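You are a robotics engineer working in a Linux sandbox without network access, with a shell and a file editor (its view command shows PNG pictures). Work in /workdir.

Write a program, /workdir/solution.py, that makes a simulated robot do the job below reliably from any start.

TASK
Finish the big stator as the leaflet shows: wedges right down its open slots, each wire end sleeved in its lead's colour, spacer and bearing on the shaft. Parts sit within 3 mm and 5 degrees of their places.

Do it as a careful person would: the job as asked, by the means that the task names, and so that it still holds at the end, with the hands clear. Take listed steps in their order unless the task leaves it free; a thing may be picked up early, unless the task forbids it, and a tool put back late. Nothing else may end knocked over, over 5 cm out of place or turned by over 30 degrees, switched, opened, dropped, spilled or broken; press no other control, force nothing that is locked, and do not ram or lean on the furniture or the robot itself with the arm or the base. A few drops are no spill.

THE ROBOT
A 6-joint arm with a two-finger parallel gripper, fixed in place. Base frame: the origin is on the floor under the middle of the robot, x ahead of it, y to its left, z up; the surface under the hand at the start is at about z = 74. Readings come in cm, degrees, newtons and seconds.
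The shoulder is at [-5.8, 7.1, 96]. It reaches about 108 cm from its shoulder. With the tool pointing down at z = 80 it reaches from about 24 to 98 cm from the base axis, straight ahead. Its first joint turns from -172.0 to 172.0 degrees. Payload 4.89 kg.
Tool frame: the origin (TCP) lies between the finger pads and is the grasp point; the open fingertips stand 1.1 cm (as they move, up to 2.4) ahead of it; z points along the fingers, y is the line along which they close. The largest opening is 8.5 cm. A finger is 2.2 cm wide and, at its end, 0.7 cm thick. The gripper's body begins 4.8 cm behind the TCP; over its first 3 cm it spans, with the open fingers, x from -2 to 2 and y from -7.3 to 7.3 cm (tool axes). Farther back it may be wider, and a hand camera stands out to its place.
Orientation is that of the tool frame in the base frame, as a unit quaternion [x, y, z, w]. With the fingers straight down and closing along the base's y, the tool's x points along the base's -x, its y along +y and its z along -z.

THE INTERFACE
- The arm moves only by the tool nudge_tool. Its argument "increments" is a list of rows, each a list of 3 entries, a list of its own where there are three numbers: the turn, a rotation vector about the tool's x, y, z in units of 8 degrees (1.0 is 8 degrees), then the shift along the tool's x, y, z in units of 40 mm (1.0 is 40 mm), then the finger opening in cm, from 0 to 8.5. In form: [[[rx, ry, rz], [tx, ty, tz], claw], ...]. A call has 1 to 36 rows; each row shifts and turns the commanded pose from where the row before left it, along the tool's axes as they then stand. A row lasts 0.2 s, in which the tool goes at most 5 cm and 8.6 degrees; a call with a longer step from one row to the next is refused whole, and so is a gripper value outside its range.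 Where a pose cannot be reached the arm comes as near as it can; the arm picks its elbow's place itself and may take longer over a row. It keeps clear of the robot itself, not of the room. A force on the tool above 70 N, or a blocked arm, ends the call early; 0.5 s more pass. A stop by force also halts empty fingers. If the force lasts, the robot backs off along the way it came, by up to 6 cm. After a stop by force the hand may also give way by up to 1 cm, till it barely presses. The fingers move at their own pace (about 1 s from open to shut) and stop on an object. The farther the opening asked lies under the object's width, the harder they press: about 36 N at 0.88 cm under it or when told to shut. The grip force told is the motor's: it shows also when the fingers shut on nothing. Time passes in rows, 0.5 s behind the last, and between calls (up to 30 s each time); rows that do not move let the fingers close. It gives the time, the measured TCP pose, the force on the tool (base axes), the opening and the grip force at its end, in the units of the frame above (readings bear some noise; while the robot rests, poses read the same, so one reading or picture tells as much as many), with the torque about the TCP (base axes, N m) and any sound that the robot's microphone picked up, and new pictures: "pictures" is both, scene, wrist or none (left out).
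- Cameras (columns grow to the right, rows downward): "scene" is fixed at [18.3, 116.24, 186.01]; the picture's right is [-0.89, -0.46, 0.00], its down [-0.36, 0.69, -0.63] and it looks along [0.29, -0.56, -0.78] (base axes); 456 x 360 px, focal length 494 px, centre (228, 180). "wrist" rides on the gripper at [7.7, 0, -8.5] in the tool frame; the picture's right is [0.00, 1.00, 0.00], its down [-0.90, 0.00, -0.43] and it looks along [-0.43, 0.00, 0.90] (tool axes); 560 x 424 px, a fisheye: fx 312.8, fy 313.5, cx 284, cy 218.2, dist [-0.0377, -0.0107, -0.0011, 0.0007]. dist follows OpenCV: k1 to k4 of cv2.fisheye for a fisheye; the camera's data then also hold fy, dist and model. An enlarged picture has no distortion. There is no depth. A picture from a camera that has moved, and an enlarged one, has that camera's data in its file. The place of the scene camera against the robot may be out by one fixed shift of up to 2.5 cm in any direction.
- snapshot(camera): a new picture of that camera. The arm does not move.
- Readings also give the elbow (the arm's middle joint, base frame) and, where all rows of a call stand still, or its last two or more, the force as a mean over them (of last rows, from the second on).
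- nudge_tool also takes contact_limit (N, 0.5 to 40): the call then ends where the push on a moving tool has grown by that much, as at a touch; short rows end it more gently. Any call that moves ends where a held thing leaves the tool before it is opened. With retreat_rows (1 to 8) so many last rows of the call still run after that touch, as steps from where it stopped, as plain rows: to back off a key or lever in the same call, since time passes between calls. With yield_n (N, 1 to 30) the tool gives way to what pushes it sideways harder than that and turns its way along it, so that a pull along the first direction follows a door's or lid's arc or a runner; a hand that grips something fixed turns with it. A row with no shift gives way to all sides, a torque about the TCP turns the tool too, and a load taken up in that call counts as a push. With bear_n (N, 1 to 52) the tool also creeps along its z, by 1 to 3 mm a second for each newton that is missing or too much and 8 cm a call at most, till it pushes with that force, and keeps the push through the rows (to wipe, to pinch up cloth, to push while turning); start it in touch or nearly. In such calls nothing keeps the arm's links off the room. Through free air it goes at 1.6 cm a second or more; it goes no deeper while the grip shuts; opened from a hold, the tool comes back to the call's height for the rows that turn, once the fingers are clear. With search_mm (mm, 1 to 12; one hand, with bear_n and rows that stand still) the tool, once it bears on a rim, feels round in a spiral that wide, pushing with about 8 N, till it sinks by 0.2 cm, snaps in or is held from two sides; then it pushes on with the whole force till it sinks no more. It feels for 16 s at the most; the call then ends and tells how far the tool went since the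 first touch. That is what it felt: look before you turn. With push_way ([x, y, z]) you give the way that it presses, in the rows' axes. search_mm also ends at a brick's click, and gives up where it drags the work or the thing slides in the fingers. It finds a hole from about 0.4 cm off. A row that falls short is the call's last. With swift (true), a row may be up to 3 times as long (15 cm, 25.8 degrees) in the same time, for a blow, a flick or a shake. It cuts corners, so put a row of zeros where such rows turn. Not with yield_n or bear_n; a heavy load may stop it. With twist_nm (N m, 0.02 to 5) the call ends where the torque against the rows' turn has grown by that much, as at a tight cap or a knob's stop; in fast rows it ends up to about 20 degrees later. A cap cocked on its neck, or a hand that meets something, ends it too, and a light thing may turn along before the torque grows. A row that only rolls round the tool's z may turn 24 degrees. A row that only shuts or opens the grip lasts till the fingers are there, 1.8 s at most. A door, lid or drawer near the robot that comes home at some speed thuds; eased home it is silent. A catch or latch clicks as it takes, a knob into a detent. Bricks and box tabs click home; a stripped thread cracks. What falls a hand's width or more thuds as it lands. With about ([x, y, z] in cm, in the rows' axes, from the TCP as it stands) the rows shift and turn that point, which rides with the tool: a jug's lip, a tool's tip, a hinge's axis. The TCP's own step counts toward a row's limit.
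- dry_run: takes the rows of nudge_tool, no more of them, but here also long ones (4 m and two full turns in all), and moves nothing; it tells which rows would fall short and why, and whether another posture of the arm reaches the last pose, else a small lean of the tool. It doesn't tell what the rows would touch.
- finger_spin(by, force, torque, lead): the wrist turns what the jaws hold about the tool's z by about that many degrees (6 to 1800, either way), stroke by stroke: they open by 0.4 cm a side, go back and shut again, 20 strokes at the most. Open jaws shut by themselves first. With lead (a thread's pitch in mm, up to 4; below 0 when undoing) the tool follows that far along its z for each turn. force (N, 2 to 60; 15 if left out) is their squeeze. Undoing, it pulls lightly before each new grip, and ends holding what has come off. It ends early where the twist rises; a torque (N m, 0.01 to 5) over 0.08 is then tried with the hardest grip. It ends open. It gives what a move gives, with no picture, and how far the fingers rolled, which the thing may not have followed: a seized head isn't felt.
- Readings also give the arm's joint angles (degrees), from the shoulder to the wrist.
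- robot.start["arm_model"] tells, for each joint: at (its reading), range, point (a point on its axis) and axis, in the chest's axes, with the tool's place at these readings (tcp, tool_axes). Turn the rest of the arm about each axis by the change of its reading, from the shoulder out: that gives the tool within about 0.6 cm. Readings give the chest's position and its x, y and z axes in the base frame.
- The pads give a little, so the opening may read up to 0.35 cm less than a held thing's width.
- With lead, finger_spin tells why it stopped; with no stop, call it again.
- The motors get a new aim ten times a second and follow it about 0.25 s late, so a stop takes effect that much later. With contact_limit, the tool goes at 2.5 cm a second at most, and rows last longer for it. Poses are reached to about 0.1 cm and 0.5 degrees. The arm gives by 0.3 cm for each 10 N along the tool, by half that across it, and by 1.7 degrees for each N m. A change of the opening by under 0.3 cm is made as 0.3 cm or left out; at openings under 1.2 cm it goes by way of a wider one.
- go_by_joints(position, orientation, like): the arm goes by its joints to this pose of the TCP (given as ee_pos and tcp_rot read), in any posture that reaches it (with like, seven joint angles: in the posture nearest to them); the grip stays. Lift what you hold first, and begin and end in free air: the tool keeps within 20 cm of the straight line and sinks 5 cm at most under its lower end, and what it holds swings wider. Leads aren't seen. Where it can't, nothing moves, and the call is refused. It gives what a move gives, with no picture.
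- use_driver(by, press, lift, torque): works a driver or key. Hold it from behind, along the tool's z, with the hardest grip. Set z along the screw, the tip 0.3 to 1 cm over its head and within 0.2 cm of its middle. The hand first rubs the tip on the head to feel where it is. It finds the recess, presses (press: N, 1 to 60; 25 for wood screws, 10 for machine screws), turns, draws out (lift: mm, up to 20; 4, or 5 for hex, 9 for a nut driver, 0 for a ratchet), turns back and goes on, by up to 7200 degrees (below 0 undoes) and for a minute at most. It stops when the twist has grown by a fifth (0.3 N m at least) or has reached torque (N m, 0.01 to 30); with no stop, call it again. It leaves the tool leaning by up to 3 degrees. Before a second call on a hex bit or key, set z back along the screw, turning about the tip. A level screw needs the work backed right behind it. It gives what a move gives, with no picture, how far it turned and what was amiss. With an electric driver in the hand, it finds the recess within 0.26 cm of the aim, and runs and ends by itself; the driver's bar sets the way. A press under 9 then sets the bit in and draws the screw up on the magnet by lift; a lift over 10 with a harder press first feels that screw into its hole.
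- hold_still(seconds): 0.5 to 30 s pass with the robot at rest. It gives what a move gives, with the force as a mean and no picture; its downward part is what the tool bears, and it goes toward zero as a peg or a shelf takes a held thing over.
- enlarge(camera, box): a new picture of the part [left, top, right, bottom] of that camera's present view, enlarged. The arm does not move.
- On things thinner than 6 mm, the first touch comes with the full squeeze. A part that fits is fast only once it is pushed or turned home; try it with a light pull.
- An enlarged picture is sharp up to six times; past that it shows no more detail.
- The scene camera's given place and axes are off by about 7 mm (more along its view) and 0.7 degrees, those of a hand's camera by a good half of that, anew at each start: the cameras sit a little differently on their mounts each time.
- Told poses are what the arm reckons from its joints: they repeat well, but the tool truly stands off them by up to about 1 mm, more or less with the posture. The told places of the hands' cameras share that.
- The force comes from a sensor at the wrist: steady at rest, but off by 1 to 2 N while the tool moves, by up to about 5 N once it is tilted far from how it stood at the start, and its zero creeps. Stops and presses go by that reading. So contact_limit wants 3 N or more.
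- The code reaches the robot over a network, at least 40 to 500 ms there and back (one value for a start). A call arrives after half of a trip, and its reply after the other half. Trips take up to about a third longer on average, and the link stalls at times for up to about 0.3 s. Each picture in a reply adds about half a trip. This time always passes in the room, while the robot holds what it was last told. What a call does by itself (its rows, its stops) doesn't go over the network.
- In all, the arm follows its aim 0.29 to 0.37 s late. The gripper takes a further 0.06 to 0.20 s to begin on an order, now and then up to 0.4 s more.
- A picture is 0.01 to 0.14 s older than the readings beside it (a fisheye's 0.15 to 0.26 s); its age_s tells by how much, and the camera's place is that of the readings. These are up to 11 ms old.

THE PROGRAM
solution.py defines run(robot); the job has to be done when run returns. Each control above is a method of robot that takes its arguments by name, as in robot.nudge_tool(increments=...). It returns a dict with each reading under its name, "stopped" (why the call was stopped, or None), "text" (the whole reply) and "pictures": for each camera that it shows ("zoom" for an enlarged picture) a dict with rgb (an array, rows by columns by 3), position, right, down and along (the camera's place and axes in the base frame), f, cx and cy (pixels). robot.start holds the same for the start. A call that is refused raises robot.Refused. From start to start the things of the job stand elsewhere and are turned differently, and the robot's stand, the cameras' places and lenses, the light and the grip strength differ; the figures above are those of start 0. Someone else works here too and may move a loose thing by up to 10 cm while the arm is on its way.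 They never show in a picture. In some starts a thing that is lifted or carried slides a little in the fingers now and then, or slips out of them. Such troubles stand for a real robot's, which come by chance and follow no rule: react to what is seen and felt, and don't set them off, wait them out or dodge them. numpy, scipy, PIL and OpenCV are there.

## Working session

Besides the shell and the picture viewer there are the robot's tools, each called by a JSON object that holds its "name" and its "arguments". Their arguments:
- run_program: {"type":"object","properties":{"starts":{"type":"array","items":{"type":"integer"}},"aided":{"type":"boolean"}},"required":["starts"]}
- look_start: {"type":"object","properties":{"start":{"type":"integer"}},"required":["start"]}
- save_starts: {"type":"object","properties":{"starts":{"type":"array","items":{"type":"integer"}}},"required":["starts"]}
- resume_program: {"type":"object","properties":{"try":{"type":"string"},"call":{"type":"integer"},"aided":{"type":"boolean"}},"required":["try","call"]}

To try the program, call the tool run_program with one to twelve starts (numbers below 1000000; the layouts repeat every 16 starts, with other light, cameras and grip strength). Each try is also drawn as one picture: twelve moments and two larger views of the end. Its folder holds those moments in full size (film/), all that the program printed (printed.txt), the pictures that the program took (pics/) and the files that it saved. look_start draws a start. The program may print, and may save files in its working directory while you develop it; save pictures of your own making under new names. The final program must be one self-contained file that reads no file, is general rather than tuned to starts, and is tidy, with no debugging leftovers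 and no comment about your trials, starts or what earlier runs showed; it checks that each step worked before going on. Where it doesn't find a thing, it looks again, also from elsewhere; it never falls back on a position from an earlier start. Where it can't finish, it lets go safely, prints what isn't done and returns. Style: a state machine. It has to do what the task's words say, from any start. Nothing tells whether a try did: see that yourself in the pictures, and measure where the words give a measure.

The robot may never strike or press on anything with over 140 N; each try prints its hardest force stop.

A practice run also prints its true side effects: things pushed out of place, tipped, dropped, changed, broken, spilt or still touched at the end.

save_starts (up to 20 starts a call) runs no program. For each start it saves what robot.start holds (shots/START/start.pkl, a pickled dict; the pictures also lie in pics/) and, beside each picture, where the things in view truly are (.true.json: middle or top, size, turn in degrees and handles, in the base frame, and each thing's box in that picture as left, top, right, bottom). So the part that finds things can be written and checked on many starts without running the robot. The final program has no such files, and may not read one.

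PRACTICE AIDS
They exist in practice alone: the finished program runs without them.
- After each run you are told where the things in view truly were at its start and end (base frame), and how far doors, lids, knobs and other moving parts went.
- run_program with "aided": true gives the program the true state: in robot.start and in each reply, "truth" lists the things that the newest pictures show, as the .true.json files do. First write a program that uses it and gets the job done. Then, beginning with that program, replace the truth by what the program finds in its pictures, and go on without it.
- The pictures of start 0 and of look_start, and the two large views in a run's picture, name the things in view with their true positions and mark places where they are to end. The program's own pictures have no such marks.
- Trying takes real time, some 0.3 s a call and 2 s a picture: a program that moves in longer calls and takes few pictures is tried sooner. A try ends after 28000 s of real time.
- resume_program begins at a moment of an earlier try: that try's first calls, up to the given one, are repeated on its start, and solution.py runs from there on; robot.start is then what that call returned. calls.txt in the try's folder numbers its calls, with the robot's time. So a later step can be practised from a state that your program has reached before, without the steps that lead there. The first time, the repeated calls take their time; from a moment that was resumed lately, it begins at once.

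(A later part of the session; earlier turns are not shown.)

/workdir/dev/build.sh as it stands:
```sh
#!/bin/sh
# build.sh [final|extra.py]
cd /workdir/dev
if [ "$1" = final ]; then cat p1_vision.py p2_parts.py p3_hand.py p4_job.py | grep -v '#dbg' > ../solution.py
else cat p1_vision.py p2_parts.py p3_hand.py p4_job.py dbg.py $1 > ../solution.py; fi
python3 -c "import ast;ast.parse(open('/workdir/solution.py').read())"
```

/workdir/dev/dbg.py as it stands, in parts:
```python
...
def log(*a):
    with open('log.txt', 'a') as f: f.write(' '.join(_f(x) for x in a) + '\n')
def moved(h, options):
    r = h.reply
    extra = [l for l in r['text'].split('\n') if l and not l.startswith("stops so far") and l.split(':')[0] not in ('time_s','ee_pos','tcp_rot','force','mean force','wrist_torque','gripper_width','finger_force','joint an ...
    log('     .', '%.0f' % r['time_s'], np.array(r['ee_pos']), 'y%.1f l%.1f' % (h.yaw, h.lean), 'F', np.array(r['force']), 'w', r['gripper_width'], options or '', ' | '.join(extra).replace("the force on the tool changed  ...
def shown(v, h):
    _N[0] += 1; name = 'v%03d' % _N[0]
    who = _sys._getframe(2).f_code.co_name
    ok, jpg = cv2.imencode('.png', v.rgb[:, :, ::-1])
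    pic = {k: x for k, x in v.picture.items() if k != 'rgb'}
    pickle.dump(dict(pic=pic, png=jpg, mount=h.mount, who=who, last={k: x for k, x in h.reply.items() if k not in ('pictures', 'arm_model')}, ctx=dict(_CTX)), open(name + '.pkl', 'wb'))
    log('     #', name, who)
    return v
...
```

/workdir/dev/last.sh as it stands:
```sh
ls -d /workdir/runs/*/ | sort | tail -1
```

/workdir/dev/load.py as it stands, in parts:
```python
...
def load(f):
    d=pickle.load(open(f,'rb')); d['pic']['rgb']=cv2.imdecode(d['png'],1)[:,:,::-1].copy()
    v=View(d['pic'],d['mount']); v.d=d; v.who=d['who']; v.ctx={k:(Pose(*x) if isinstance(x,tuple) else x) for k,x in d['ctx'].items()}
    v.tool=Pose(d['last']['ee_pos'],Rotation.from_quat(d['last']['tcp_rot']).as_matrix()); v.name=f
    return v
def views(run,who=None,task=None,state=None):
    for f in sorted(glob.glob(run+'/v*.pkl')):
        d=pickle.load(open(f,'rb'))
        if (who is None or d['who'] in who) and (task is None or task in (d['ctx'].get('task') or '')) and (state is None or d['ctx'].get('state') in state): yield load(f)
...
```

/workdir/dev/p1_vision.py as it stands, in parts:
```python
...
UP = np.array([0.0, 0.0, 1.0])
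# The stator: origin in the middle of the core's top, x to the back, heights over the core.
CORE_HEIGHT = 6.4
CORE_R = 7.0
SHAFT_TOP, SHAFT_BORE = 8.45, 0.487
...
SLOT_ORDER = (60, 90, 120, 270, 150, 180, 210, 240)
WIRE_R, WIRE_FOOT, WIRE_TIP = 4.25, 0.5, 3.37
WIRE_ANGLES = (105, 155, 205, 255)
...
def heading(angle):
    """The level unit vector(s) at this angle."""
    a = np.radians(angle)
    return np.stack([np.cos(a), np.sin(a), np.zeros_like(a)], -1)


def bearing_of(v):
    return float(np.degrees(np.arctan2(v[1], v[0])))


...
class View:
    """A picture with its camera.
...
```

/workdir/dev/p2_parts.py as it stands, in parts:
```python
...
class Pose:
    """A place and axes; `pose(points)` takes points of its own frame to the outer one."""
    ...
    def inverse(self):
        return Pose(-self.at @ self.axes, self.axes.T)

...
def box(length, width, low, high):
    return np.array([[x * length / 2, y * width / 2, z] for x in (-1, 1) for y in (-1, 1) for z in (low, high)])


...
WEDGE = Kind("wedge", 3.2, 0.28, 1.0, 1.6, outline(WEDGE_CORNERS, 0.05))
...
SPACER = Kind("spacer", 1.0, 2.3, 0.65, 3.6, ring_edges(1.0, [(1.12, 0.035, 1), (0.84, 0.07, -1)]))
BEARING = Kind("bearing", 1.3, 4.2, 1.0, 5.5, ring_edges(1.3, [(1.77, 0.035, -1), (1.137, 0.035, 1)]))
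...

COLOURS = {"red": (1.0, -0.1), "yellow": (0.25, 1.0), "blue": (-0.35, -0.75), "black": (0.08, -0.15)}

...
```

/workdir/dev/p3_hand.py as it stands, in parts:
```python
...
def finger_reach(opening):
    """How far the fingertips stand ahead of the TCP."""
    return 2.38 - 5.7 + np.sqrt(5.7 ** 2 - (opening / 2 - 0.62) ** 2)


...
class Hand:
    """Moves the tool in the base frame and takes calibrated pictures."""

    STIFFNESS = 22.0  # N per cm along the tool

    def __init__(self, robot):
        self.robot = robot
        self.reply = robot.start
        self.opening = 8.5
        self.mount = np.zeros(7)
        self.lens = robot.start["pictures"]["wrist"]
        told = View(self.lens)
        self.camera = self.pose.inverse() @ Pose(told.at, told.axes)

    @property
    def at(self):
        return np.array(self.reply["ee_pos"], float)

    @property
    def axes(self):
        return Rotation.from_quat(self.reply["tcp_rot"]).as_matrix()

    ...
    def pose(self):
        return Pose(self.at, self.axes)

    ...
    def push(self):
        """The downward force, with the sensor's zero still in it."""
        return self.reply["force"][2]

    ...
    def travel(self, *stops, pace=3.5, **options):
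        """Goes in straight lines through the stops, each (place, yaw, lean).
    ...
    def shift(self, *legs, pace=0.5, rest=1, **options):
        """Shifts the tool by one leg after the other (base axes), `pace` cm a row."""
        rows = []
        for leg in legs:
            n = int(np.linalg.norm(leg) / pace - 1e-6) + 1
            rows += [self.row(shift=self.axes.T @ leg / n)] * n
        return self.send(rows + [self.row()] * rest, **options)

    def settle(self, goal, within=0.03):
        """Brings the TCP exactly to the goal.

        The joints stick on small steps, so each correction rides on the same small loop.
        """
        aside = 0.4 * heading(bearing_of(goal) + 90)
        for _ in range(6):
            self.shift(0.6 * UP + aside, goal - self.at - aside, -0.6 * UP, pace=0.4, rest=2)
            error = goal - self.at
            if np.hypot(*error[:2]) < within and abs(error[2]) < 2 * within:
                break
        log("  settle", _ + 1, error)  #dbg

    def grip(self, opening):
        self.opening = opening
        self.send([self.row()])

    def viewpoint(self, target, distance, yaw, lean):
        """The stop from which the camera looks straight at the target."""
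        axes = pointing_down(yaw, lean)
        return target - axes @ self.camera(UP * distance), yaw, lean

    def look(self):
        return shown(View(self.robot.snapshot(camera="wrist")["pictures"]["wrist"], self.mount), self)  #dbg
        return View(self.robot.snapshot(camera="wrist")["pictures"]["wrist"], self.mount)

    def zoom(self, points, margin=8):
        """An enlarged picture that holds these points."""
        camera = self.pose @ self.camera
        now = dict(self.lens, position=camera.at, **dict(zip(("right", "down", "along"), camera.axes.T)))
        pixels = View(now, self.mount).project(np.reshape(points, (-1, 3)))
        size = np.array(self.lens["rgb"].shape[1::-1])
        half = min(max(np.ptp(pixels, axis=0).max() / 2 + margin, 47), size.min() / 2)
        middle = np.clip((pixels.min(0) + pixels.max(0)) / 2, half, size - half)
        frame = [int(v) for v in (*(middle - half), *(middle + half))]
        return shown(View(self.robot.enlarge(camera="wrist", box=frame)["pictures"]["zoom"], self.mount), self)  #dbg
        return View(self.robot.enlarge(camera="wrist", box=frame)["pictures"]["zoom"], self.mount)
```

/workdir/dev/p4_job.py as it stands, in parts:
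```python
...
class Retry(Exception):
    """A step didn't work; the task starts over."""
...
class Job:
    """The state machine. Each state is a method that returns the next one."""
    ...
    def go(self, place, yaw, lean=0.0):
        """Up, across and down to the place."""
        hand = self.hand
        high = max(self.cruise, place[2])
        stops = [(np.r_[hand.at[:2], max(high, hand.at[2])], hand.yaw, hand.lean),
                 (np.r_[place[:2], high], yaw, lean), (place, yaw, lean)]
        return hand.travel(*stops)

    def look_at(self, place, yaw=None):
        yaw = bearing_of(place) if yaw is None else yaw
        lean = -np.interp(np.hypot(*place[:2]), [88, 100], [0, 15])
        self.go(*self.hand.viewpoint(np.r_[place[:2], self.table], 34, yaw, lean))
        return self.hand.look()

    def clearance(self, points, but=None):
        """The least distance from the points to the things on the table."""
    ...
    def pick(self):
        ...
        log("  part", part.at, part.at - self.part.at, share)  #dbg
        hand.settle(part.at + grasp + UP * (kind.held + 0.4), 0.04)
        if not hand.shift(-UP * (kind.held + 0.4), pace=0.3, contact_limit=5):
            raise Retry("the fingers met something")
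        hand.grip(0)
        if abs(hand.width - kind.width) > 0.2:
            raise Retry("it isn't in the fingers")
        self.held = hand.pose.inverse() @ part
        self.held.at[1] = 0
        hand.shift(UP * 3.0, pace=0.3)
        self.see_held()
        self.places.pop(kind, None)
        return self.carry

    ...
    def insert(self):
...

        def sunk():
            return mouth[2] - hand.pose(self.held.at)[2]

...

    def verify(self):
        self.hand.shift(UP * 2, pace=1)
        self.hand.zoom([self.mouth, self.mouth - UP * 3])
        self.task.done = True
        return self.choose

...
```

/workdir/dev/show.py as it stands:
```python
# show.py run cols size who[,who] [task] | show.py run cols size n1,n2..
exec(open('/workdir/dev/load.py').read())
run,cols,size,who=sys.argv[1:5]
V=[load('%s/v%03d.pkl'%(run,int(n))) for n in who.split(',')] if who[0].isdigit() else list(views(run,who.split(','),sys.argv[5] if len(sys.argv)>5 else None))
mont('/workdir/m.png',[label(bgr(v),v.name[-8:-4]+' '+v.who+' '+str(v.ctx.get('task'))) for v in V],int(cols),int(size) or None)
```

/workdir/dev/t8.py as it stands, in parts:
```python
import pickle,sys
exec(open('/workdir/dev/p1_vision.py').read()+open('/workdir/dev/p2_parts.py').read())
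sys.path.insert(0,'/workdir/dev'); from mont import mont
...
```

{"name": "resume_program", "arguments": {"try": "015_start0", "call": 366}}

```text
start 0: the program ran to its end; ended at 835 s after 69 calls; force stops 2, the hardest at 133 N; side effects: none; picture: runs/016_start0/film.png
truly, at the start (base frame, cm): red sleeve middle [60.9, 31.6, 77.3], turned -90.0 degrees; yellow sleeve middle [60.9, 35.4, 77.3], turned -90.0 degrees; brass spacer middle [77.8, 39.5, 74.5], turned 85.0 degrees; sealed bearing middle [69.8, 28.7, 74.6], turned 85.0 degrees
truly, at the end (base frame, cm): slot wedge middle [54.1, 73.1, 76.2], turned -93.0 degrees; slot wedge middle [64.6, 40.0, 79.9], turned -90.0 degrees; slot wedge middle [53.7, 65.9, 76.2], turned -93.0 degrees; slot wedge middle [59.1, 72.8, 76.2], turned -93.0 degrees; slot wedge middle [58.9, 69.2, 76.2], turned -93.0 degrees; slot wedge middle [61.2, 52.3, 79.9], turned -60.0 degrees; red sleeve middle [60.9, 31.6, 77.3], turned -90.0 degrees; blue sleeve middle [61.0, 24.0, 77.3], turned -90.0 degrees; yellow sleeve middle [60.9, 35.4, 77.3], turned -90.0 degrees; black sleeve middle [61.0, 27.8, 77.3], turned -90.0 degrees; brass spacer middle [77.8, 39.5, 74.5], turned 85.0 degrees; sealed bearing middle [69.8, 28.7, 74.6], turned 85.0 degrees; big unfinished stator middle [64.5, 46.5, 82.1], turned -90.0 degrees; sleeve peg block middle [61.0, 29.7, 75.5], turned -90.0 degrees; stator leaflet middle [91.6, 38.7, 87.3], turned -90.0 degrees; slotted wedge block middle [56.3, 67.5, 74.8], turned -93.0 degrees
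0 0.2 0 0.03:2(-0.01,-0.01 w0.0) -0.01:9(-0.01,-0.05 w0.0) -0.05:17(0.03,-0.09 w0.0) -0.08:23(0.03,-0.10 w0.0) -0.12:29(0.02,-0.12 w0.0) -0.15:35(0.03,-0.12 w0.0) -0.23:43(0.02,-0.17 w0.0) -0.50:6(0.15,-0.41 w0.0)
0 0.3 0 0.03:2(0.00,0.00 w0.0) -0.02:8(0.00,0.01 w0.0) -0.04:14(0.00,0.02 w0.0) -0.13:20(0.02,0.07 w0.0) -0.17:27(0.02,0.10 w0.0) -0.21:34(0.02,0.09 w0.1) -0.49:35(0.09,-0.25 w0.2)
0 0.45 0 0.03:2(0.03,-0.04 w0.0) -0.27:4(0.04,-0.08 w0.0) -0.50:7(0.02,-0.13 w0.0)
90 0.5 0 0.05:3(-0.02,0.02 w0.0) 0.01:9(-0.04,0.02 w0.0) 0.00:18(-0.03,0.02 w0.0) -0.01:24(-0.02,0.01 w0.0) -0.02:32(-0.03,0.01 w0.0) -0.03:38(-0.03,0.01 w0.0) -0.04:46(-0.03,0.00 w0.0)
90 0.5 0.35 0.07:2(0.00,0.00 w0.0) 0.05:8(0.01,0.00 w0.0) 0.03:17(0.02,0.00 w0.0) 0.02:23(0.03,-0.01 w0.0) -0.01:31(0.06,-0.01 w0.0) -0.02:37(0.07,-0.02 w0.1) -0.02:46(0.08,-0.02 w0.1) -0.03:51(0.06,-0.03 w0.0)
45 0.35 0 0.05:3(0.00,0.01 w0.0) 0.02:11(0.00,0.01 w0.0) 0.01:17(0.00,0.01 w0.0) 0.00:23(0.00,0.00 w0.0) -0.01:32(0.01,-0.01 w0.0) -0.02:38(0.01,-0.01 w0.0) -0.03:46(0.01,-0.02 w0.0) -0.03:54(0.01,-0.02 w0.0)
```

```bash
cd /workdir
python3 - <<'E'
s=open('/workdir/dev/p1_vision.py').read()
s=s.replace("CORE_HEIGHT = 6.4","CORE_HEIGHT = 6.5")
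open('/workdir/dev/p1_vision.py','w').write(s)
s=open('/workdir/dev/p3_hand.py').read()
s=s.replace('''    def grip(self''','''    def press(self, height, most):
        """Lowers the TCP to the height against up to `most` newtons; tells how much way is left."""
        free = True
        for _ in range(60):
            left, before = self.at[2] - height, self.at[2]
            if left < 0.04 or self.push > most:
                break
            if free:
                free = self.shift(-UP * left, pace=0.1 if left < 1.5 else 0.2, rest=2, contact_limit=4)
            else:
                step = np.clip(min(left, (most - self.push) / self.STIFFNESS), 0.12, 0.3)
                self.shift(-UP * step, pace=0.15, rest=2)
                free = self.push < 1.5 and before - self.at[2] > 0.6 * step
            log("  press", self.at[2] - height, self.push)  #dbg
        return self.at[2] - height

    def relax(self):
        """Takes the push off what the tool rests on."""
        for _ in range(3):
            if self.push > 2:
                self.shift(UP * self.push / self.STIFFNESS, rest=2)

    def grip(self''')
s=s.replace('''        """The downward force, with the sensor's zero still in it."""
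        return self.reply["force"][2]''','''        return self.reply["force"][2] - self.zero''')
s=s.replace("        self.opening = 8.5\n","        self.opening = 8.5\n        self.zero = 0.0\n")
s=s.replace('''        log("  settle"''','''        self.zero = self.reply["force"][2]
        log("  settle"''')
s=s.replace('"""Brings the TCP exactly to the goal.','"""Brings the TCP exactly to the goal, in free air, and takes the force there as zero.')
open('/workdir/dev/p3_hand.py','w').write(s)
s=open('/workdir/dev/p4_job.py').read()
i=s.index("        def sunk():"); j=s.index("    def verify(self):")
s=s[:i]+'''        level_with_mouth = mouth[2] - offset[2]
        if hand.press(level_with_mouth - 0.45, 11) > 0.15:
            raise Retry("it doesn't go in")
        left = hand.press(level_with_mouth - (0.75 if kind is WEDGE else depth + 0.1), 13)
        log("  inserted", left)  #dbg
        hand.relax()
        hand.zoom(hand.pose(self.held(box(kind.width + 0.6, kind.width + 0.6, 0, kind.height))))  #dbg
        hand.grip(kind.width + 1.0)
        hand.shift(UP * (kind.held + 0.8))
        self.mouth = mouth
        return self.seat if kind is WEDGE else self.verify

    def seat(self):
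        hand = self.hand
        hand.opening = 0
        yaw = self.stator.yaw + self.task.angle + 180
        home = self.mouth + UP * (1.07 + finger_reach(0)) - 0.5 * heading(yaw)
        above = np.r_[home[:2], hand.at[2]]
        hand.travel((above + UP * 2, hand.yaw, 0), (above + UP * 2, yaw, 0), (above, yaw, 0))
        hand.settle(above, 0.06)
        left = hand.press(home[2], 48)
        if hand.push < 40:
            hand.shift(-UP * 0.3, pace=0.15, rest=2)
        log("  seated", left, hand.at[2] - home[2], hand.push)  #dbg
        hand.shift(UP * 3)
        return self.verify

'''+s[j:]
open('/workdir/dev/p4_job.py','w').write(s)
E
sh dev/build.sh
```

```text
(no output)
```

{"name": "run_program", "arguments": {"starts": [0]}}

```text
start 0: the program ran to its end; ended at 659 s after 326 calls; force stops 0; side effects: none; picture: runs/017_start0/film.png
truly, at the start (base frame, cm): red sleeve middle [60.9, 31.6, 77.3], turned -90.0 degrees; yellow sleeve middle [60.9, 35.4, 77.3], turned -90.0 degrees; brass spacer middle [77.8, 39.5, 74.5], turned 85.0 degrees; sealed bearing middle [69.8, 28.7, 74.6], turned 85.0 degrees
truly, at the end (base frame, cm): slot wedge middle [64.5, 53.1, 79.9], turned -90.0 degrees; slot wedge middle [61.2, 52.2, 79.9], turned -60.0 degrees; slot wedge middle [67.8, 52.2, 79.9], turned -120.0 degrees; slot wedge middle [59.1, 72.8, 76.2], turned -93.0 degrees; slot wedge middle [58.8, 49.8, 79.9], turned -30.0 degrees; brass spacer middle [77.8, 39.5, 74.5], turned 85.0 degrees; slotted wedge block middle [56.3, 67.5, 74.8], turned -93.0 degrees; big unfinished stator middle [64.5, 46.5, 82.1], turned -90.0 degrees; sleeve peg block middle [61.0, 29.7, 75.5], turned -90.0 degrees; stator leaflet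 middle [91.6, 38.7, 87.3], turned -90.0 degrees
wedge at 240 degrees: it isn't in the fingers
```

```bash
cd /workdir; cat > dev/brief.py <<'E'
import sys,re
o='';
for l in open(sys.argv[1]+'/log.txt'):
    l=l.rstrip()
    if l.startswith('     ') or 'stand' in l or 'block' in l: continue
    if l.startswith('STATE'):
        w=l.split()
        if w[1]=='find': o+='\n'+' '.join(w[2:5])+':'
        elif w[1] not in('choose','carry'): o+=' |'+w[1]
    elif 'press' in l: w=l.split(); o+=' %s:%.0f'%(w[1],float(w[2]))
    elif 'settle' in l: o+=' s'+l.split()[1]
    else: o+=' '+re.sub(r'\s+',' ',l.strip().replace('/[0. 0. 0.]','')).replace('[ ','[').replace(' ]',']')
print(o)
E
R=$(sh dev/last.sh); python3 dev/brief.py $R; tail -32 $R/log.txt | cut -c1-150
```

```text
 |survey calibrated [64.58 46.47 80.45 360.01] [-0.11 -0.22 -0.44 -0.16 -0.18 -0.65 0.33] [0.09 0.07 0.11 0.08] 0.05 find spacer 0.98 [77.66 39.39 74.95] find bearing 0.43 [69.86 28.71 75.25]
wedge at 60: |pick part [53.59 62.25 74.55] [0.04 0.06 0.] 0.89 s1 held [0.01 0.01 0.] 0.80 0.28 |insert stator [-0.01 -0.06 0.] 0.82 112 held [-0.01 0.01 0.] 0.80 0.28 s6 0.34:0 0.33:5 0.30:8 0.07:7 -0.03:8 0.17:11 0.07:12 -0.03:12 inserted -0.03 |seat s1 1.42:1 1.40:6 1.38:11 1.11:11 1.00:15 0.77:17 0.44:15 0.18:17 -0.02:17 seated -0.02 -0.02 21.10 |verify
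wedge at 90: |pick part [58.59 61.95 74.55] [0.05 0.04 0.] 0.89 s2 held [-0.04 -0.01 0.] 1.00 0.28 |insert stator [-0. -0.04 0.] 0.87 115 held [-0.01 0.01 -0.] 1.00 0.28 s4 0.12:2 0.12:4 0.01:5 0.14:8 0.01:8 inserted 0.01 |seat s1 1.45:2 1.43:6 1.26:8 1.03:8 0.68:9 0.40:10 0.25:12 -0.01:11 seated -0.01 -0.02 16.80 |verify
wedge at 120: |pick part [54.01 69.43 74.55] [0.04 -0.01 0.] 0.94 s1 held [-0.03 0.01 0.] 1.00 0.28 |insert stator [0.03 -0.03 0.] 0.78 116 held [0.02 -0.04 0.] 1.00 0.28 s2 0.11:2 0.04:3 0.04:3 -0.08:4 0.07:5 0.06:5 -0.04:5 inserted -0.04 |seat s1 1.34:0 1.25:3 1.11:8 1.08:11 0.43:7 0.23:7 0.02:7 seated 0.02 0.01 12.10 |verify
wedge at 270: |pick part [53.79 65.84 74.55] [0.02 0.04 0.] 0.94 s1 held [-0.03 0.01 0.] 1.00 0.28 |insert stator [0.01 0.04 0.] 0.77 113 held [0. -0.03 -0.] 1.00 0.28 s3 0.16:-2 0.21:2 0.08:4 0.04:5 0.17:8 0.03:9 inserted 0.03 |seat s1 1.53:0 1.51:6 1.34:9 1.07:8 0.72:9 0.49:9 0.20:11 0.16:14 0.05:15 -0.00:15 seated -0.00 -0.01 22.40 |verify
wedge at 150: |pick part [58.8 65.53 74.55] [0.05 -0.01 0.] 0.93 s6 held [-0.02 0.01 0.] 1.00 0.28 |insert stator [0.04 -0.01 0.] 0.70 115 held [-0.04 -0.07 0.] 0.89 0.28 s3 0.18:1 0.18:3 0.09:5 0.09:7 -0.10:6 0.16:9 0.10:11 0.01:11 inserted 0.01 |seat s2 1.47:2 1.45:7 1.38:11 1.12:12 1.00:14 0.78:15 0.42:15 0.10:16 -0.00:16 seated -0.00 -0.02 20.60 |verify
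wedge at 180: |pick part [59.13 69.13 74.55] [0.15 0.04 0.] 0.87 s2 held [-0.16 0.01 0.] 1.00 0.28 |insert stator [0.04 -0.02 0.] 0.77 115 held [-0.07 -0.09 0.] 0.81 0.28 s3 0.21:-1 0.10:2 0.10:3 -0.06:3 0.05:4 0.04:3 inserted 0.04 |seat s1 1.51:1 1.38:4 1.12:5 0.82:5 0.61:6 0.24:5 0.11:6 0.01:8 seated 0.01 -0.00 11.80 |verify
wedge at 210: |pick part [54.24 73.02 74.55] [0.04 0.04 0.] 0.96 s1 held [-0.05 -0.04 0.] 1.00 0.28 |insert stator [0.04 0.04 0.] 0.72 101 held [-0.12 -0.04 0.] 0.78 0.28 s2 0.21:-2 0.21:2 0.11:4 0.11:6 -0.02:7 0.18:10 0.05:11 0.04:11 0.00:11 inserted 0.00 |seat s1 1.43:1 1.42:6 1.36:11 1.18:13 1.09:18 1.06:22 0.64:21 0.29:20 -0.03:19 seated -0.03 -0.04 25.30 |verify
wedge at 240: |pick part [59.15 69.07 74.55] [0.17 -0.01 0.] 0.16 s2 RETRY it isn't in the fingers |recover
     . 638 [58.45 42.95 85.62] y30.0 l0.1 F [ 0.1  0.  -1.1] w 0.00  
STATE verify wedge at 210 degrees
     . 640 [58.45 42.92 87.55] y30.0 l0.1 F [-0.4 -0.2  0.3] w 0.00  
     # v061 verify
STATE choose wedge at 210 degrees
STATE find wedge at 240 degrees
     . 643 [51.88 62.05 96.4 ] y50.1 l-0.1 F [-0.5 -0.3 -0.2] w 0.00  
     # v062 look_at
  find wedge block 0.87
  fit wedge block [56.41 67.41 73.95] -3.31 0.86
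     # v063 find
  fit wedge block [56.38 67.43 73.95] -3.35 0.77
  stand [-2.5 -5.4  0.6] [0.33 0.22] 177.21 [0.33 0.23] 175.54
  stand [-2.5 -1.8  0.6] [0.33 0.23] 180.04 [0.33 0.23] 178.58
  stand [-2.5  1.8  0.6] [0.33 0.21] 178.28 [0.33 0.21] 175.33
  stand [-2.5  5.4  0.6] [0.33 0.21] 180.08 [0.33 0.21] 177.38
  stand [ 2.5 -5.4  0.6] [0.3  0.27] 194.19 [0.31 0.27] 191.45
  stand [ 2.5 -1.8  0.6] [0.3  0.27] 196.15 [0.3  0.26] 197.29
  stand [2.5 1.8 0.6] [0.29 0.26] 201.66 [0.31 0.27] 194.43
  stand [2.5 5.4 0.6] [ 0.08 -0.05] 81.35 [ 0.08 -0.05] 83.83
STATE pick wedge at 240 degrees
     . 648 [58.93 69.12 81.66] y-3.3 l-3.5 F [-0.9 -0.5  0.3] w 1.60  
     # v064 pick
  part [59.15 69.07 74.55] [ 0.17 -0.01  0.  ] 0.16
     . 652 [59.   69.03 80.46] y-3.3 l-3.6 F [-0.5  0.4 -0.5] w 1.60  
     . 654 [58.98 69.09 80.49] y-3.3 l-3.6 F [-0.3  0.4  0.9] w 1.60  
  settle 2 [ 0.02 -0.01  0.01]
     . 656 [58.99 69.08 79.12] y-3.3 l-3.6 F [-0.8  0.6  0.2] w 1.60 {'contact_limit': 5} 
     . 658 [58.98 69.08 79.12] y-3.3 l-3.6 F [-0.7  0.8  0. ] w 0.00  
RETRY it isn't in the fingers
STATE recover wedge at 240 degrees
     # v065 recover
```

```bash
cd /workdir; cat > dev/t9.py <<'E'
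exec(open('/workdir/dev/load.py').read())
for v in views(sys.argv[1],['see_held','survey','verify']):
    c=v.tool.inverse()@Pose(v.told_at,v.told_axes)
    print(v.name[-8:-4],v.who,'yaw %.0f'%bearing_of(-v.tool.axes[:,0]),c.at, (v.tool.axes@(c.at-[7.7,0,-8.37])), Rotation.from_matrix(c.axes).as_euler('zyx',degrees=True))
E
python3 dev/t9.py $(sh dev/last.sh)
```

```text
v001 survey yaw 36 [ 7.58  0.   -8.34] [ 0.09  0.07 -0.05] [ 90.06 -25.51   0.1 ]
v002 survey yaw 35 [ 7.6  -0.06 -8.36] [ 0.11  0.01 -0.03] [ 90.04 -25.48  -0.08]
v003 survey yaw -45 [ 7.57  0.05 -8.4 ] [ 0.13 -0.05  0.03] [ 89.97 -25.43  -0.03]
v004 survey yaw 35 [ 7.64 -0.04 -8.35] [0.08 0.   0.  ] [ 89.96 -25.42  -0.03]
v005 survey yaw 115 [ 7.72 -0.08 -8.36] [ 0.08  0.01 -0.01] [ 90.   -25.53   0.04]
v009 see_held yaw -3 [ 7.59  0.04 -8.4 ] [0.11 0.03 0.03] [ 89.95 -25.51   0.03]
v011 see_held yaw -30 [ 7.61  0.02 -8.38] [ 0.09 -0.03  0.01] [ 90.   -25.55  -0.04]
v013 verify yaw -120 [ 7.72  0.05 -8.38] [ 0.05 -0.    0.01] [ 90.02 -25.5    0.01]
v017 see_held yaw -4 [ 7.6   0.01 -8.39] [0.1  0.   0.02] [ 90.   -25.49  -0.02]
v019 see_held yaw 0 [ 7.59  0.02 -8.35] [ 0.11  0.02 -0.02] [ 90.04 -25.51   0.02]
v021 verify yaw -90 [ 7.68  0.07 -8.37] [ 0.07 -0.02 -0.  ] [ 90.07 -25.52   0.02]
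v025 see_held yaw -3 [ 7.61  0.   -8.4 ] [ 0.09 -0.    0.03] [ 89.96 -25.47  -0.07]
v027 see_held yaw 30 [ 7.61 -0.02 -8.42] [0.09 0.03 0.05] [ 89.99 -25.47  -0.02]
v029 verify yaw -60 [ 7.64  0.08 -8.36] [ 0.1  -0.01 -0.01] [ 90.06 -25.54   0.13]
v033 see_held yaw -3 [ 7.62  0.03 -8.38] [0.08 0.02 0.01] [ 89.96 -25.53   0.06]
v035 see_held yaw -0 [ 7.6  -0.01 -8.41] [ 0.1  -0.01  0.04] [ 89.99 -25.44   0.01]
v037 verify yaw 90 [ 7.7  -0.06 -8.38] [ 0.06 -0.    0.01] [ 90.02 -25.48  -0.01]
v041 see_held yaw -3 [ 7.58  0.01 -8.38] [0.12 0.01 0.01] [ 89.94 -25.47  -0.01]
v043 see_held yaw 60 [ 7.62 -0.05 -8.38] [0.08 0.04 0.01] [ 90.01 -25.44   0.02]
v045 verify yaw -30 [ 7.62  0.05 -8.36] [ 0.09  0.   -0.01] [ 89.95 -25.42  -0.03]
v049 see_held yaw -3 [ 7.62  0.01 -8.37] [0.07 0.   0.01] [ 89.93 -25.51  -0.04]
v051 see_held yaw 90 [ 7.68 -0.08 -8.38] [0.08 0.02 0.01] [ 90.   -25.45  -0.02]
v053 verify yaw -0 [ 7.58 -0.02 -8.39] [ 0.12 -0.02  0.02] [ 89.94 -25.46  -0.09]
v057 see_held yaw -4 [ 7.61 -0.02 -8.36] [ 0.09 -0.03 -0.  ] [ 89.97 -25.48  -0.  ]
v059 see_held yaw 120 [ 7.72 -0.08 -8.36] [ 0.08  0.02 -0.02] [ 89.99 -25.53  -0.07]
v061 verify yaw 30 [ 7.6  -0.06 -8.39] [ 0.12 -0.    0.02] [ 89.99 -25.46  -0.07]
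```

```bash
cd /workdir
python3 - <<'E'
s=open('/workdir/dev/p3_hand.py').read()
s=s.replace('''    STIFFNESS = 22.0  # N per cm along the tool
''','''    STIFFNESS = 22.0  # N per cm along the tool
    CAMERA_AT = np.array([7.7, 0.0, -8.37])
''')
s=s.replace('''        told = View(self.lens)
        self.camera = self.pose.inverse() @ Pose(told.at, told.axes)
''','''        self.camera = Pose(self.CAMERA_AT, self.axes.T @ View(self.lens).axes)
        self.offsets = []
        self.view(self.lens)
''')
s=s.replace('''        return np.array(self.reply["ee_pos"], float)
''','''        return np.array(self.reply["ee_pos"]) - np.mean(self.offsets, 0)
''')
i=s.index("    def look(self):"); j=s.index("    def zoom(")
s=s[:i]+'''    def view(self, picture):
        """The picture as a view. Its camera also shows how far the TCP's reading is offset."""
        view = View(picture, self.mount)
        self.offsets.append(self.reply["ee_pos"] + self.axes @ self.CAMERA_AT - view.told_at)
        shown(view, self)  #dbg
        return view

    def look(self):
        return self.view(self.robot.snapshot(camera="wrist")["pictures"]["wrist"])

'''+s[j:]
i=s.index("        return shown(View(self.robot.enlarge")
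s=s[:i]+'''        return self.view(self.robot.enlarge(camera="wrist", box=frame)["pictures"]["zoom"])
'''
s=s.replace("within=0.03","within=0.04")
open('/workdir/dev/p3_hand.py','w').write(s)
s=open('/workdir/dev/dbg.py').read()
s=s.replace("_sys._getframe(2).f_code.co_name","_sys._getframe(3).f_code.co_name").replace("np.array(r['ee_pos']), 'y","h.at, 'y").replace("ctx=dict(_CTX))","at=h.at, ctx=dict(_CTX))")
open('/workdir/dev/dbg.py','w').write(s)
s=open('/workdir/dev/load.py').read()
s=s.replace("Pose(d['last']['ee_pos'],","Pose(d.get('at',d['last']['ee_pos']),")
open('/workdir/dev/load.py','w').write(s)
s=open('/workdir/dev/p4_job.py').read()
s=s.replace('''        lean = -np.interp(np.hypot(*place[:2]), [88, 100], [0, 15])
        self.go(*self.hand.viewpoint(np.r_[place[:2], self.table], 34, yaw, lean))
''','''        short = max(np.hypot(*place[:2]) - 86, 0)
        self.go(np.r_[place[:2], self.cruise] - short * heading(bearing_of(place)), yaw, -1.5 * short)
''')
s=s.replace("        self.places.pop(kind, None)\n","        self.places.pop(kind, None)\n")
open('/workdir/dev/p4_job.py','w').write(s)
E
cat > dev/x6.py <<'E'
_choose=Job.choose
def choose(self):
    self.tasks=[t for t in self.tasks if t.kind is not WEDGE]
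    return _choose(self)
Job.choose=choose
E
sh dev/build.sh x6.py
```

```text
(no output)
```

{"name": "run_program", "arguments": {"starts": [0]}}

```text
start 0: the program ran to its end; ended at 391 s after 204 calls; force stops 0; side effects: none; picture: runs/018_start0/film.png
truly, at the start (base frame, cm): red sleeve middle [60.9, 31.6, 77.3], turned -90.0 degrees; yellow sleeve middle [60.9, 35.4, 77.3], turned -90.0 degrees; brass spacer middle [77.8, 39.5, 74.5], turned 85.0 degrees; sealed bearing middle [69.8, 28.7, 74.6], turned 85.0 degrees
truly, at the end (base frame, cm): slot wedge middle [58.5, 62.0, 76.2], turned -93.0 degrees; slot wedge middle [54.1, 73.1, 76.2], turned -93.0 degrees; slot wedge middle [53.9, 69.5, 76.2], turned -93.0 degrees; slot wedge middle [53.7, 65.9, 76.2], turned -93.0 degrees; slot wedge middle [53.5, 62.3, 76.2], turned -93.0 degrees; slot wedge middle [59.1, 72.8, 76.2], turned -93.0 degrees; slot wedge middle [58.9, 69.2, 76.2], turned -93.0 degrees; slot wedge middle [58.7, 65.6, 76.2], turned -93.0 degrees; red sleeve middle [63.4, 50.7, 82.9], turned -165.0 degrees; blue sleeve middle [60.6, 48.3, 82.9], turned -116.0 degrees; yellow sleeve middle [60.6, 44.7, 82.9], turned -65.0 degrees; black sleeve middle [63.4, 42.4, 82.9], turned -16.0 degrees; brass spacer middle [64.5, 46.5, 82.2], turned 57.0 degrees; sealed bearing middle [64.5, 46.5, 88.7], turned 62.0 degrees; big unfinished stator middle [64.5, 46.5, 82.1], turned -90.0 degrees; sleeve peg block middle [61.0, 29.7, 75.5], turned -90.0 degrees
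```

```bash
cd /workdir; R=$(sh dev/last.sh); python3 dev/brief.py $R; grep stand $R/log.txt; sed -n '/insert bearing/,/verify bearing/p' $R/log.txt | cut -c1-120; python3 dev/show.py $R 7 270 pick,see_held,see_stator,insert,verify,park
```

```text
 |survey calibrated [64.58 46.47 80.45 359.98] [-0.09 -0.2 -0.44 -0.15 -0.2 -0.62 0.3] [0.08 0.07 0.11 0.08] 0.04 find spacer 0.97 [77.66 39.39 74.95] find bearing 0.42 [69.86 28.59 75.25]
spacer: find spacer 1.00 [77.78 39.39 74.95] |pick yaw 26.86 1.59 part [77.94 39.47 73.95] [0.16 0.09 0.] 0.89 s4 held [-0. -0. 0.01]/[0.1 -0.4 0.] 0.54 2.28 |insert stator [0.02 0.01 0.] 0.77 128 held [0.15 0.01 -0.1]/[-0.8 -0.8 0.] 0.36 2.28 s2 0.23:3 -0.12:1 6.27:-0 6.10:2 5.80:2 5.45:1 5.12:0 4.93:2 4.65:2 4.35:1 4.08:-0 3.98:2 3.62:1 3.33:-2 3.14:2 2.88:1 2.46:-0 2.29:1 2.02:2 1.70:2 1.43:1 0.87:-1 0.66:2 0.42:2 0.08:2 -0.02:3 inserted -0.02 |verify
bearing: find bearing 0.59 [69.86 28.59 75.25] |pick yaw 22.25 2.00 part [69.87 28.69 73.95] [0.01 0.11 0.] 0.74 s1 held [0.04 -0. 0.]/[0.2 -0.6 -0.] 0.77 4.20 |insert stator [-0.02 -0.01 0.] 0.59 128 held [-0.03 0.01 -0.03]/[-0.2 0.4 -0.] 0.84 4.20 s1 0.22:2 0.22:5 -0.02:5 5.72:-1 5.72:4 5.61:8 5.61:12 5.56:13 5.47:13 5.37:14 inserted 5.37 |verify
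blue sleeve: |pick part [61.08 23.91 75.55] [0.03 0.01 0.] 0.60 s1 held [0.04 -0.01 0.] 0.65 0.56 |insert stator [0.04 -0.01 0.] 0.37 128 held [0. -0.01 -0.] 1.00 0.56 s4 -0.02:-0 0.33:0 0.33:6 0.33:12 0.33:14 inserted 0.33 |verify
red sleeve: |pick part [61. 31.54 75.55] [0.01 0.04 0.] 0.62 s3 held [0.06 -0.04 0.] 0.65 0.56 |insert stator [-0.01 -0.01 0.] 0.43 128 held [0.02 0.01 0.] 0.94 0.56 s1 0.00:-0 0.34:0 0.34:6 0.34:12 0.34:14 inserted 0.34 |verify
black sleeve: |pick part [61.06 27.72 75.55] [0.05 0.03 0.] 0.62 s1 held [-0.02 -0. 0.] 0.65 0.56 |insert stator [0.02 0.04 0.] 0.45 128 held [0.02 0.01 0.] 0.65 0.56 s1 -0.03:1 0.35:1 0.34:6 0.34:13 0.34:14 inserted 0.34 |verify
yellow sleeve: |pick part [60.83 35.28 75.55] [-0.14 -0.05 0.] 0.50 s2 held [0.16 0.02 0.] 0.65 0.56 |insert stator [0.01 0.02 0.] 0.42 125 held [0.02 -0.01 -0.] 0.87 0.56 s5 -0.00:1 0.32:1 0.32:7 0.32:13 0.32:15 inserted 0.32 |verify |park
  stand [ 0.  -5.7  1.6] [-0.22 -0.61] 97.43 [0.34 0.2 ] 175.49
  stand [ 0.  -1.9  1.6] [0.18 0.02] 53.51 [0.33 0.23] 172.54
  stand [0.  1.9 1.6] [1.07 0.15] 88.04 [0.33 0.25] 178.12
  stand [0.  5.7 1.6] [0.33 1.06] 115.03 [0.33 0.25] 182.34
  stand [ 0.  -5.7  1.6] [0.33 0.24] 188.07 [0.31 0.23] 204.25
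  stand [ 0.  -1.9  1.6] [0.2  0.01] 57.97 [0.33 0.24] 184.28
  stand [0.  1.9 1.6] [1.08 0.15] 96.91 [0.33 0.25] 194.70
  stand [0.  5.7 1.6] [0.32 1.05] 123.47 [0.32 0.26] 196.89
  stand [ 0.  -5.7  1.6] [0.33 0.23] 185.04 [0.32 0.23] 202.69
  stand [ 0.  -1.9  1.6] [0.22 0.04] 55.00 [0.33 0.23] 182.83
  stand [0.  1.9 1.6] [0.34 0.24] 185.83 [0.31 0.23] 202.06
  stand [0.  5.7 1.6] [0.32 1.07] 123.87 [0.33 0.25] 193.12
  stand [ 0.  -5.7  1.6] [0.33 0.24] 170.79 [0.32 0.23] 184.30
  stand [ 0.  -1.9  1.6] [0.33 0.25] 171.49 [0.33 0.23] 180.61
  stand [0.  1.9 1.6] [0.34 0.25] 171.01 [0.32 0.24] 186.21
  stand [0.  5.7 1.6] [0.33 1.04] 114.34 [0.33 0.25] 177.64
STATE insert bearing
     # v017 see_stator
  stator [-0.02 -0.01  0.  ] 0.59 128
     # v018 see_held
  held [-0.03  0.01 -0.03]/[-0.2  0.4 -0. ] 0.84 4.20
     . 141 [64.59 46.44 91.77] y-0.2 l0.7 F [-0.6  0.4 -0.7] w 4.20  
  settle 1 [-0.01  0.02  0.01]
     . 144 [64.61 46.46 91.25] y-0.2 l0.7 F [0.2 0.4 0.9] w 4.20 {'contact_limit': 4} stopped in row 10: CONTACT, as far
  press 0.22 1.60
     . 146 [64.61 46.47 91.25] y-0.2 l0.7 F [-0.4 -0.1  4.4] w 4.20  
  press 0.22 5.10
     . 148 [64.62 46.46 91.01] y-0.2 l0.7 F [-0.7 -0.3  4.1] w 4.20  
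  press -0.02 4.80
     . 149 [64.66 46.46 90.9 ] y-0.2 l0.7 F [ 0.7  1.1 -2.1] w 4.20 {'contact_limit': 4} stopped in row 3: CONTACT, as f
  press 5.72 -1.40
     . 151 [64.66 46.46 90.9 ] y-0.2 l0.7 F [-1.5  0.   3.7] w 4.20  
  press 5.72 4.40
     . 153 [64.66 46.46 90.79] y-0.2 l0.6 F [-1.2  0.1  7.7] w 4.20  
  press 5.61 8.40
     . 154 [64.65 46.46 90.79] y-0.2 l0.5 F [ 0.1  1.2 11.4] w 4.20  
  press 5.61 12.10
     . 156 [64.65 46.45 90.74] y-0.2 l0.5 F [-0.3  1.  12.2] w 4.20  
  press 5.56 12.90
     . 158 [64.65 46.46 90.65] y-0.2 l0.5 F [-0.1  0.9 12.2] w 4.20  
  press 5.47 12.90
     . 159 [64.64 46.45 90.55] y-0.2 l0.5 F [-0.3  0.5 13.2] w 4.20  
  press 5.37 13.90
  inserted 5.37
     . 161 [64.65 46.45 90.55] y-0.2 l0.5 F [2.2 1.9 1.1] w 4.20  
     # v019 insert
     . 163 [64.58 46.44 90.48] y-0.2 l0.5 F [-0.3  0.6  0.2] w 5.20  
     . 165 [64.57 46.44 92.27] y-0.2 l0.5 F [-0.4  0.2 -1. ] w 5.20  
STATE verify bearing
```

View /workdir/m.png

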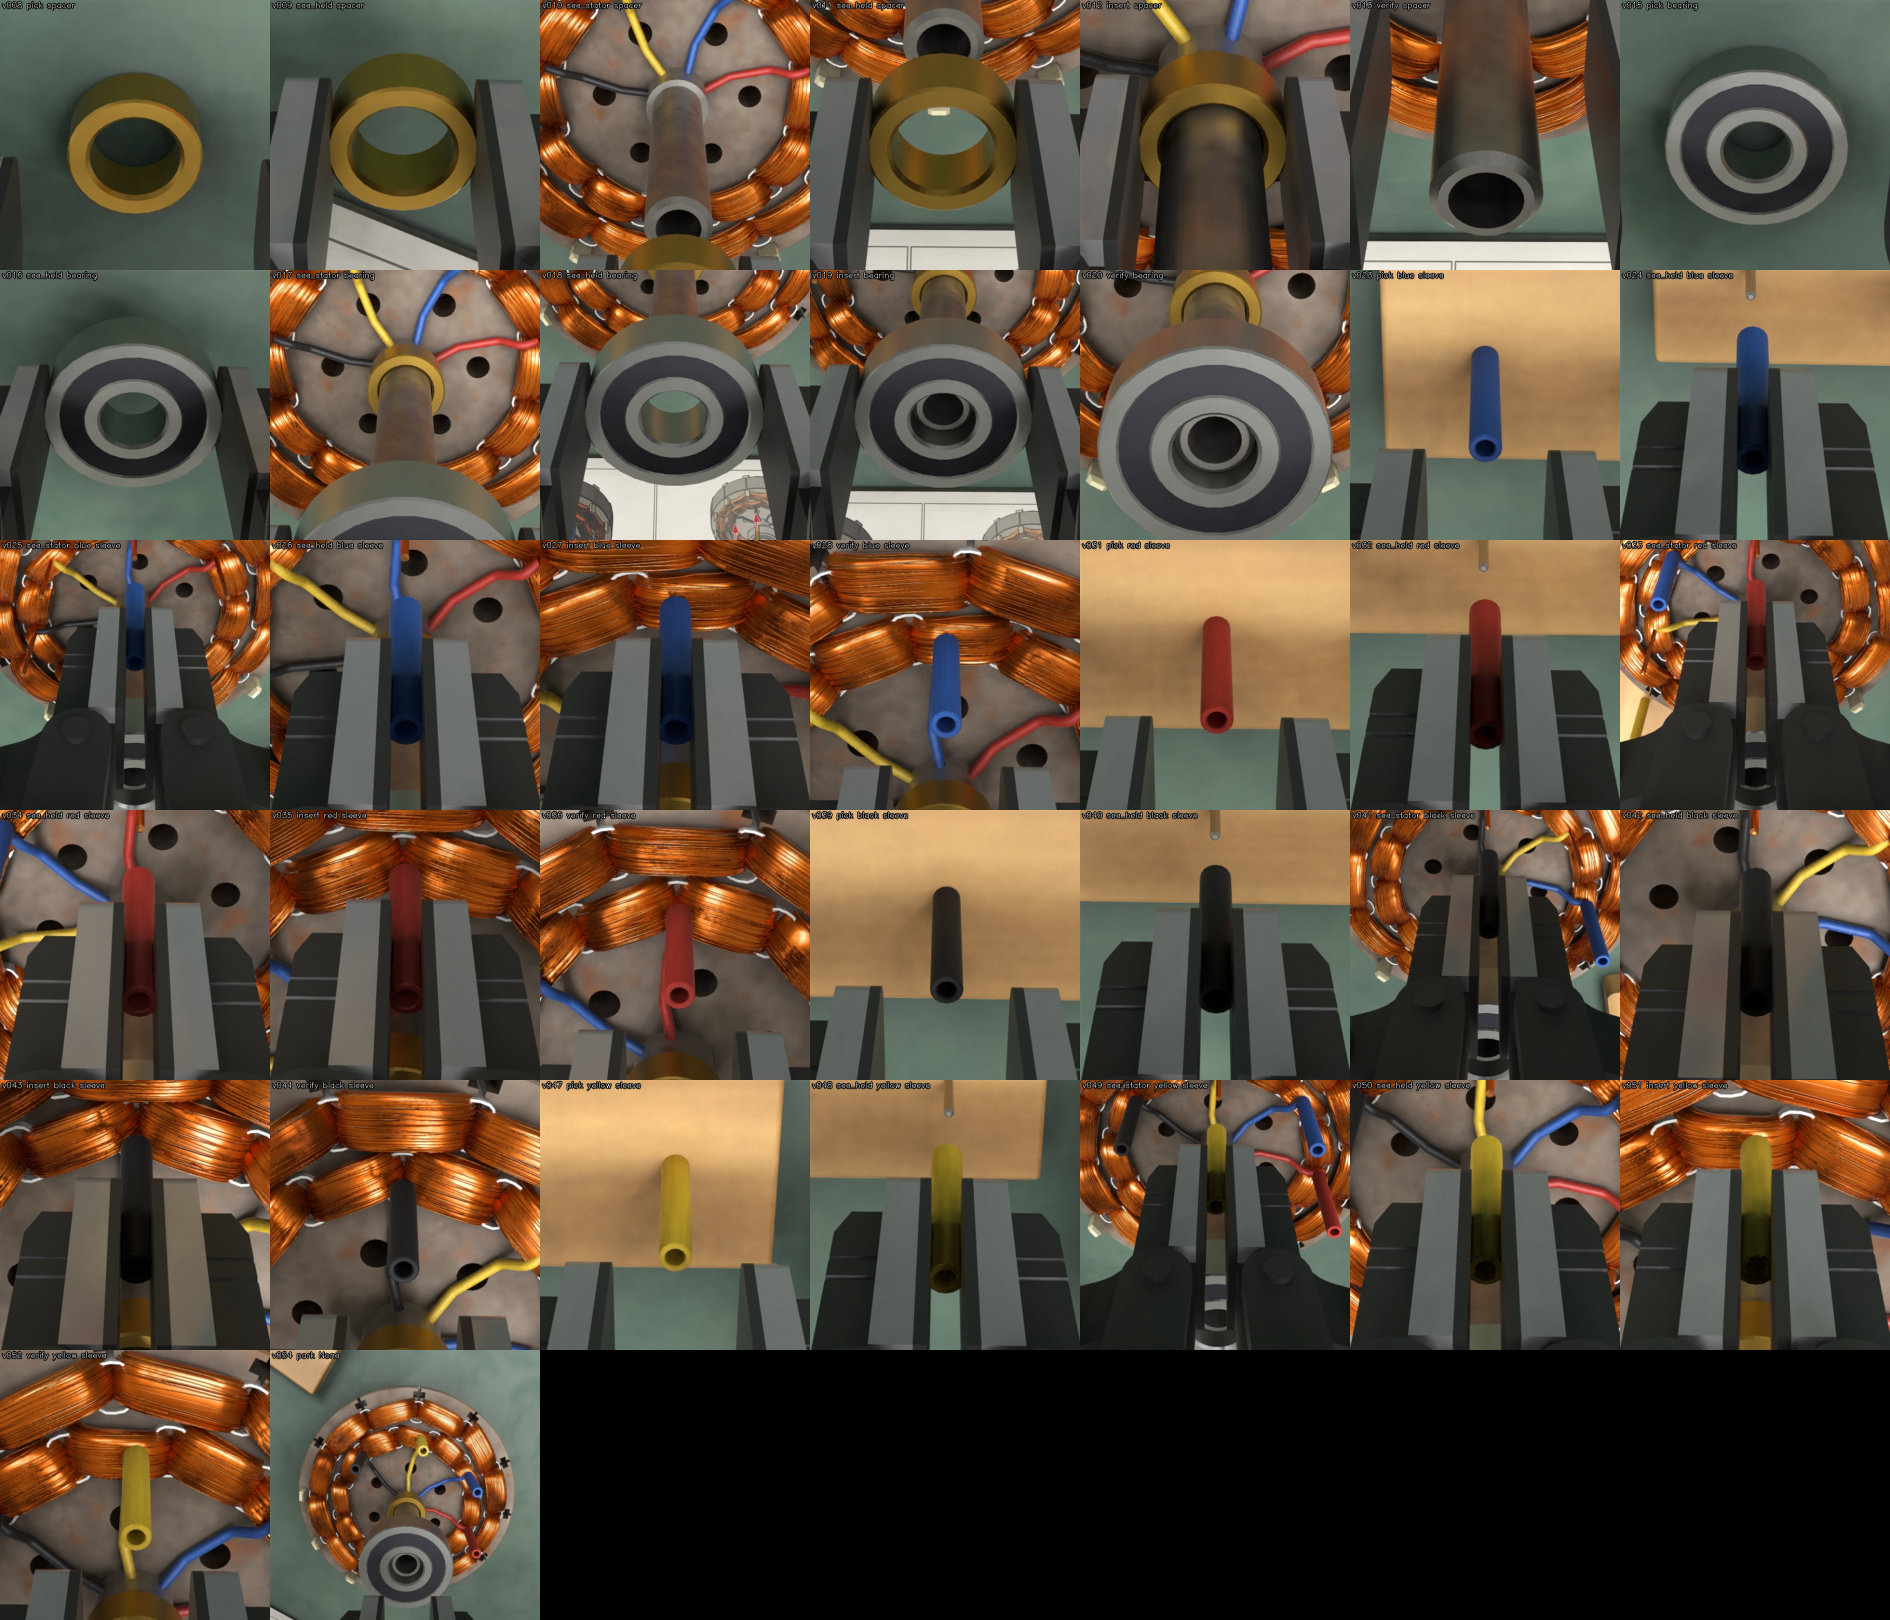

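```bash
cd /workdir
python3 - <<'E'
s=open('/workdir/dev/p1_vision.py').read()
s=s.replace("4.25, 0.5, 3.37","4.25, 0.74, 3.37")
open('/workdir/dev/p1_vision.py','w').write(s)
s=open('/workdir/dev/p3_hand.py').read()
s=s.replace("free = self.push < 1.5 and","free = self.push < 2.5 and")
open('/workdir/dev/p3_hand.py','w').write(s)
s=open('/workdir/dev/p4_job.py').read()
s=s.replace("left = hand.press(level_with_mouth - (0.75 if kind is WEDGE else depth + 0.1), 13)","left = hand.press(level_with_mouth - (0.75 if kind in (WEDGE, BEARING) else depth + 0.1), 13 if kind in (WEDGE, BEARING) else 5)")
s=s.replace("return self.seat if kind is WEDGE else self.verify","return self.seat if kind in (WEDGE, BEARING) else self.verify")
s=s.replace('''        home = self.mouth + UP * (1.07 + finger_reach(0)) - 0.5 * heading(yaw)
''','''        home = self.mouth + UP * (1.07 + finger_reach(0)) - 0.5 * heading(yaw)
        if self.task.kind is BEARING:
            hand.opening, yaw = 1.8, hand.yaw
            home = self.mouth + UP * (3.55 - SHAFT_TOP + finger_reach(1.8))
''')
s=s.replace('''        self.hand.zoom([self.mouth, self.mouth - UP * 3])
''','''        self.hand.zoom([self.mouth, self.mouth - UP * (7 if self.task.kind in (SPACER, BEARING) else 3)], 20)
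''')
s=s.replace('''        self.hand.look()
        return None''','''        self.hand.look()
        self.hand.zoom(self.hand.pose(box(3, 3, 0, 5)))
        return None''')
s=s.replace("        self.held.at[1] = 0\n","")
open('/workdir/dev/p4_job.py','w').write(s)
s=open('/workdir/dev/p2_parts.py').read()
s=s.replace('''COLOURS = {"red": (1.0, -0.1), "yellow": (0.25, 1.0), "blue": (-0.35, -0.75), "black": (0.08, -0.15)}''','''COLOURS = {"red": (1.05, 0.15), "yellow": (0.32, 1.05), "blue": (-0.25, -0.6), "black": (0.18, 0.0)}''')
open('/workdir/dev/p2_parts.py','w').write(s)
E
sh dev/build.sh
```

```text
(no output)
```

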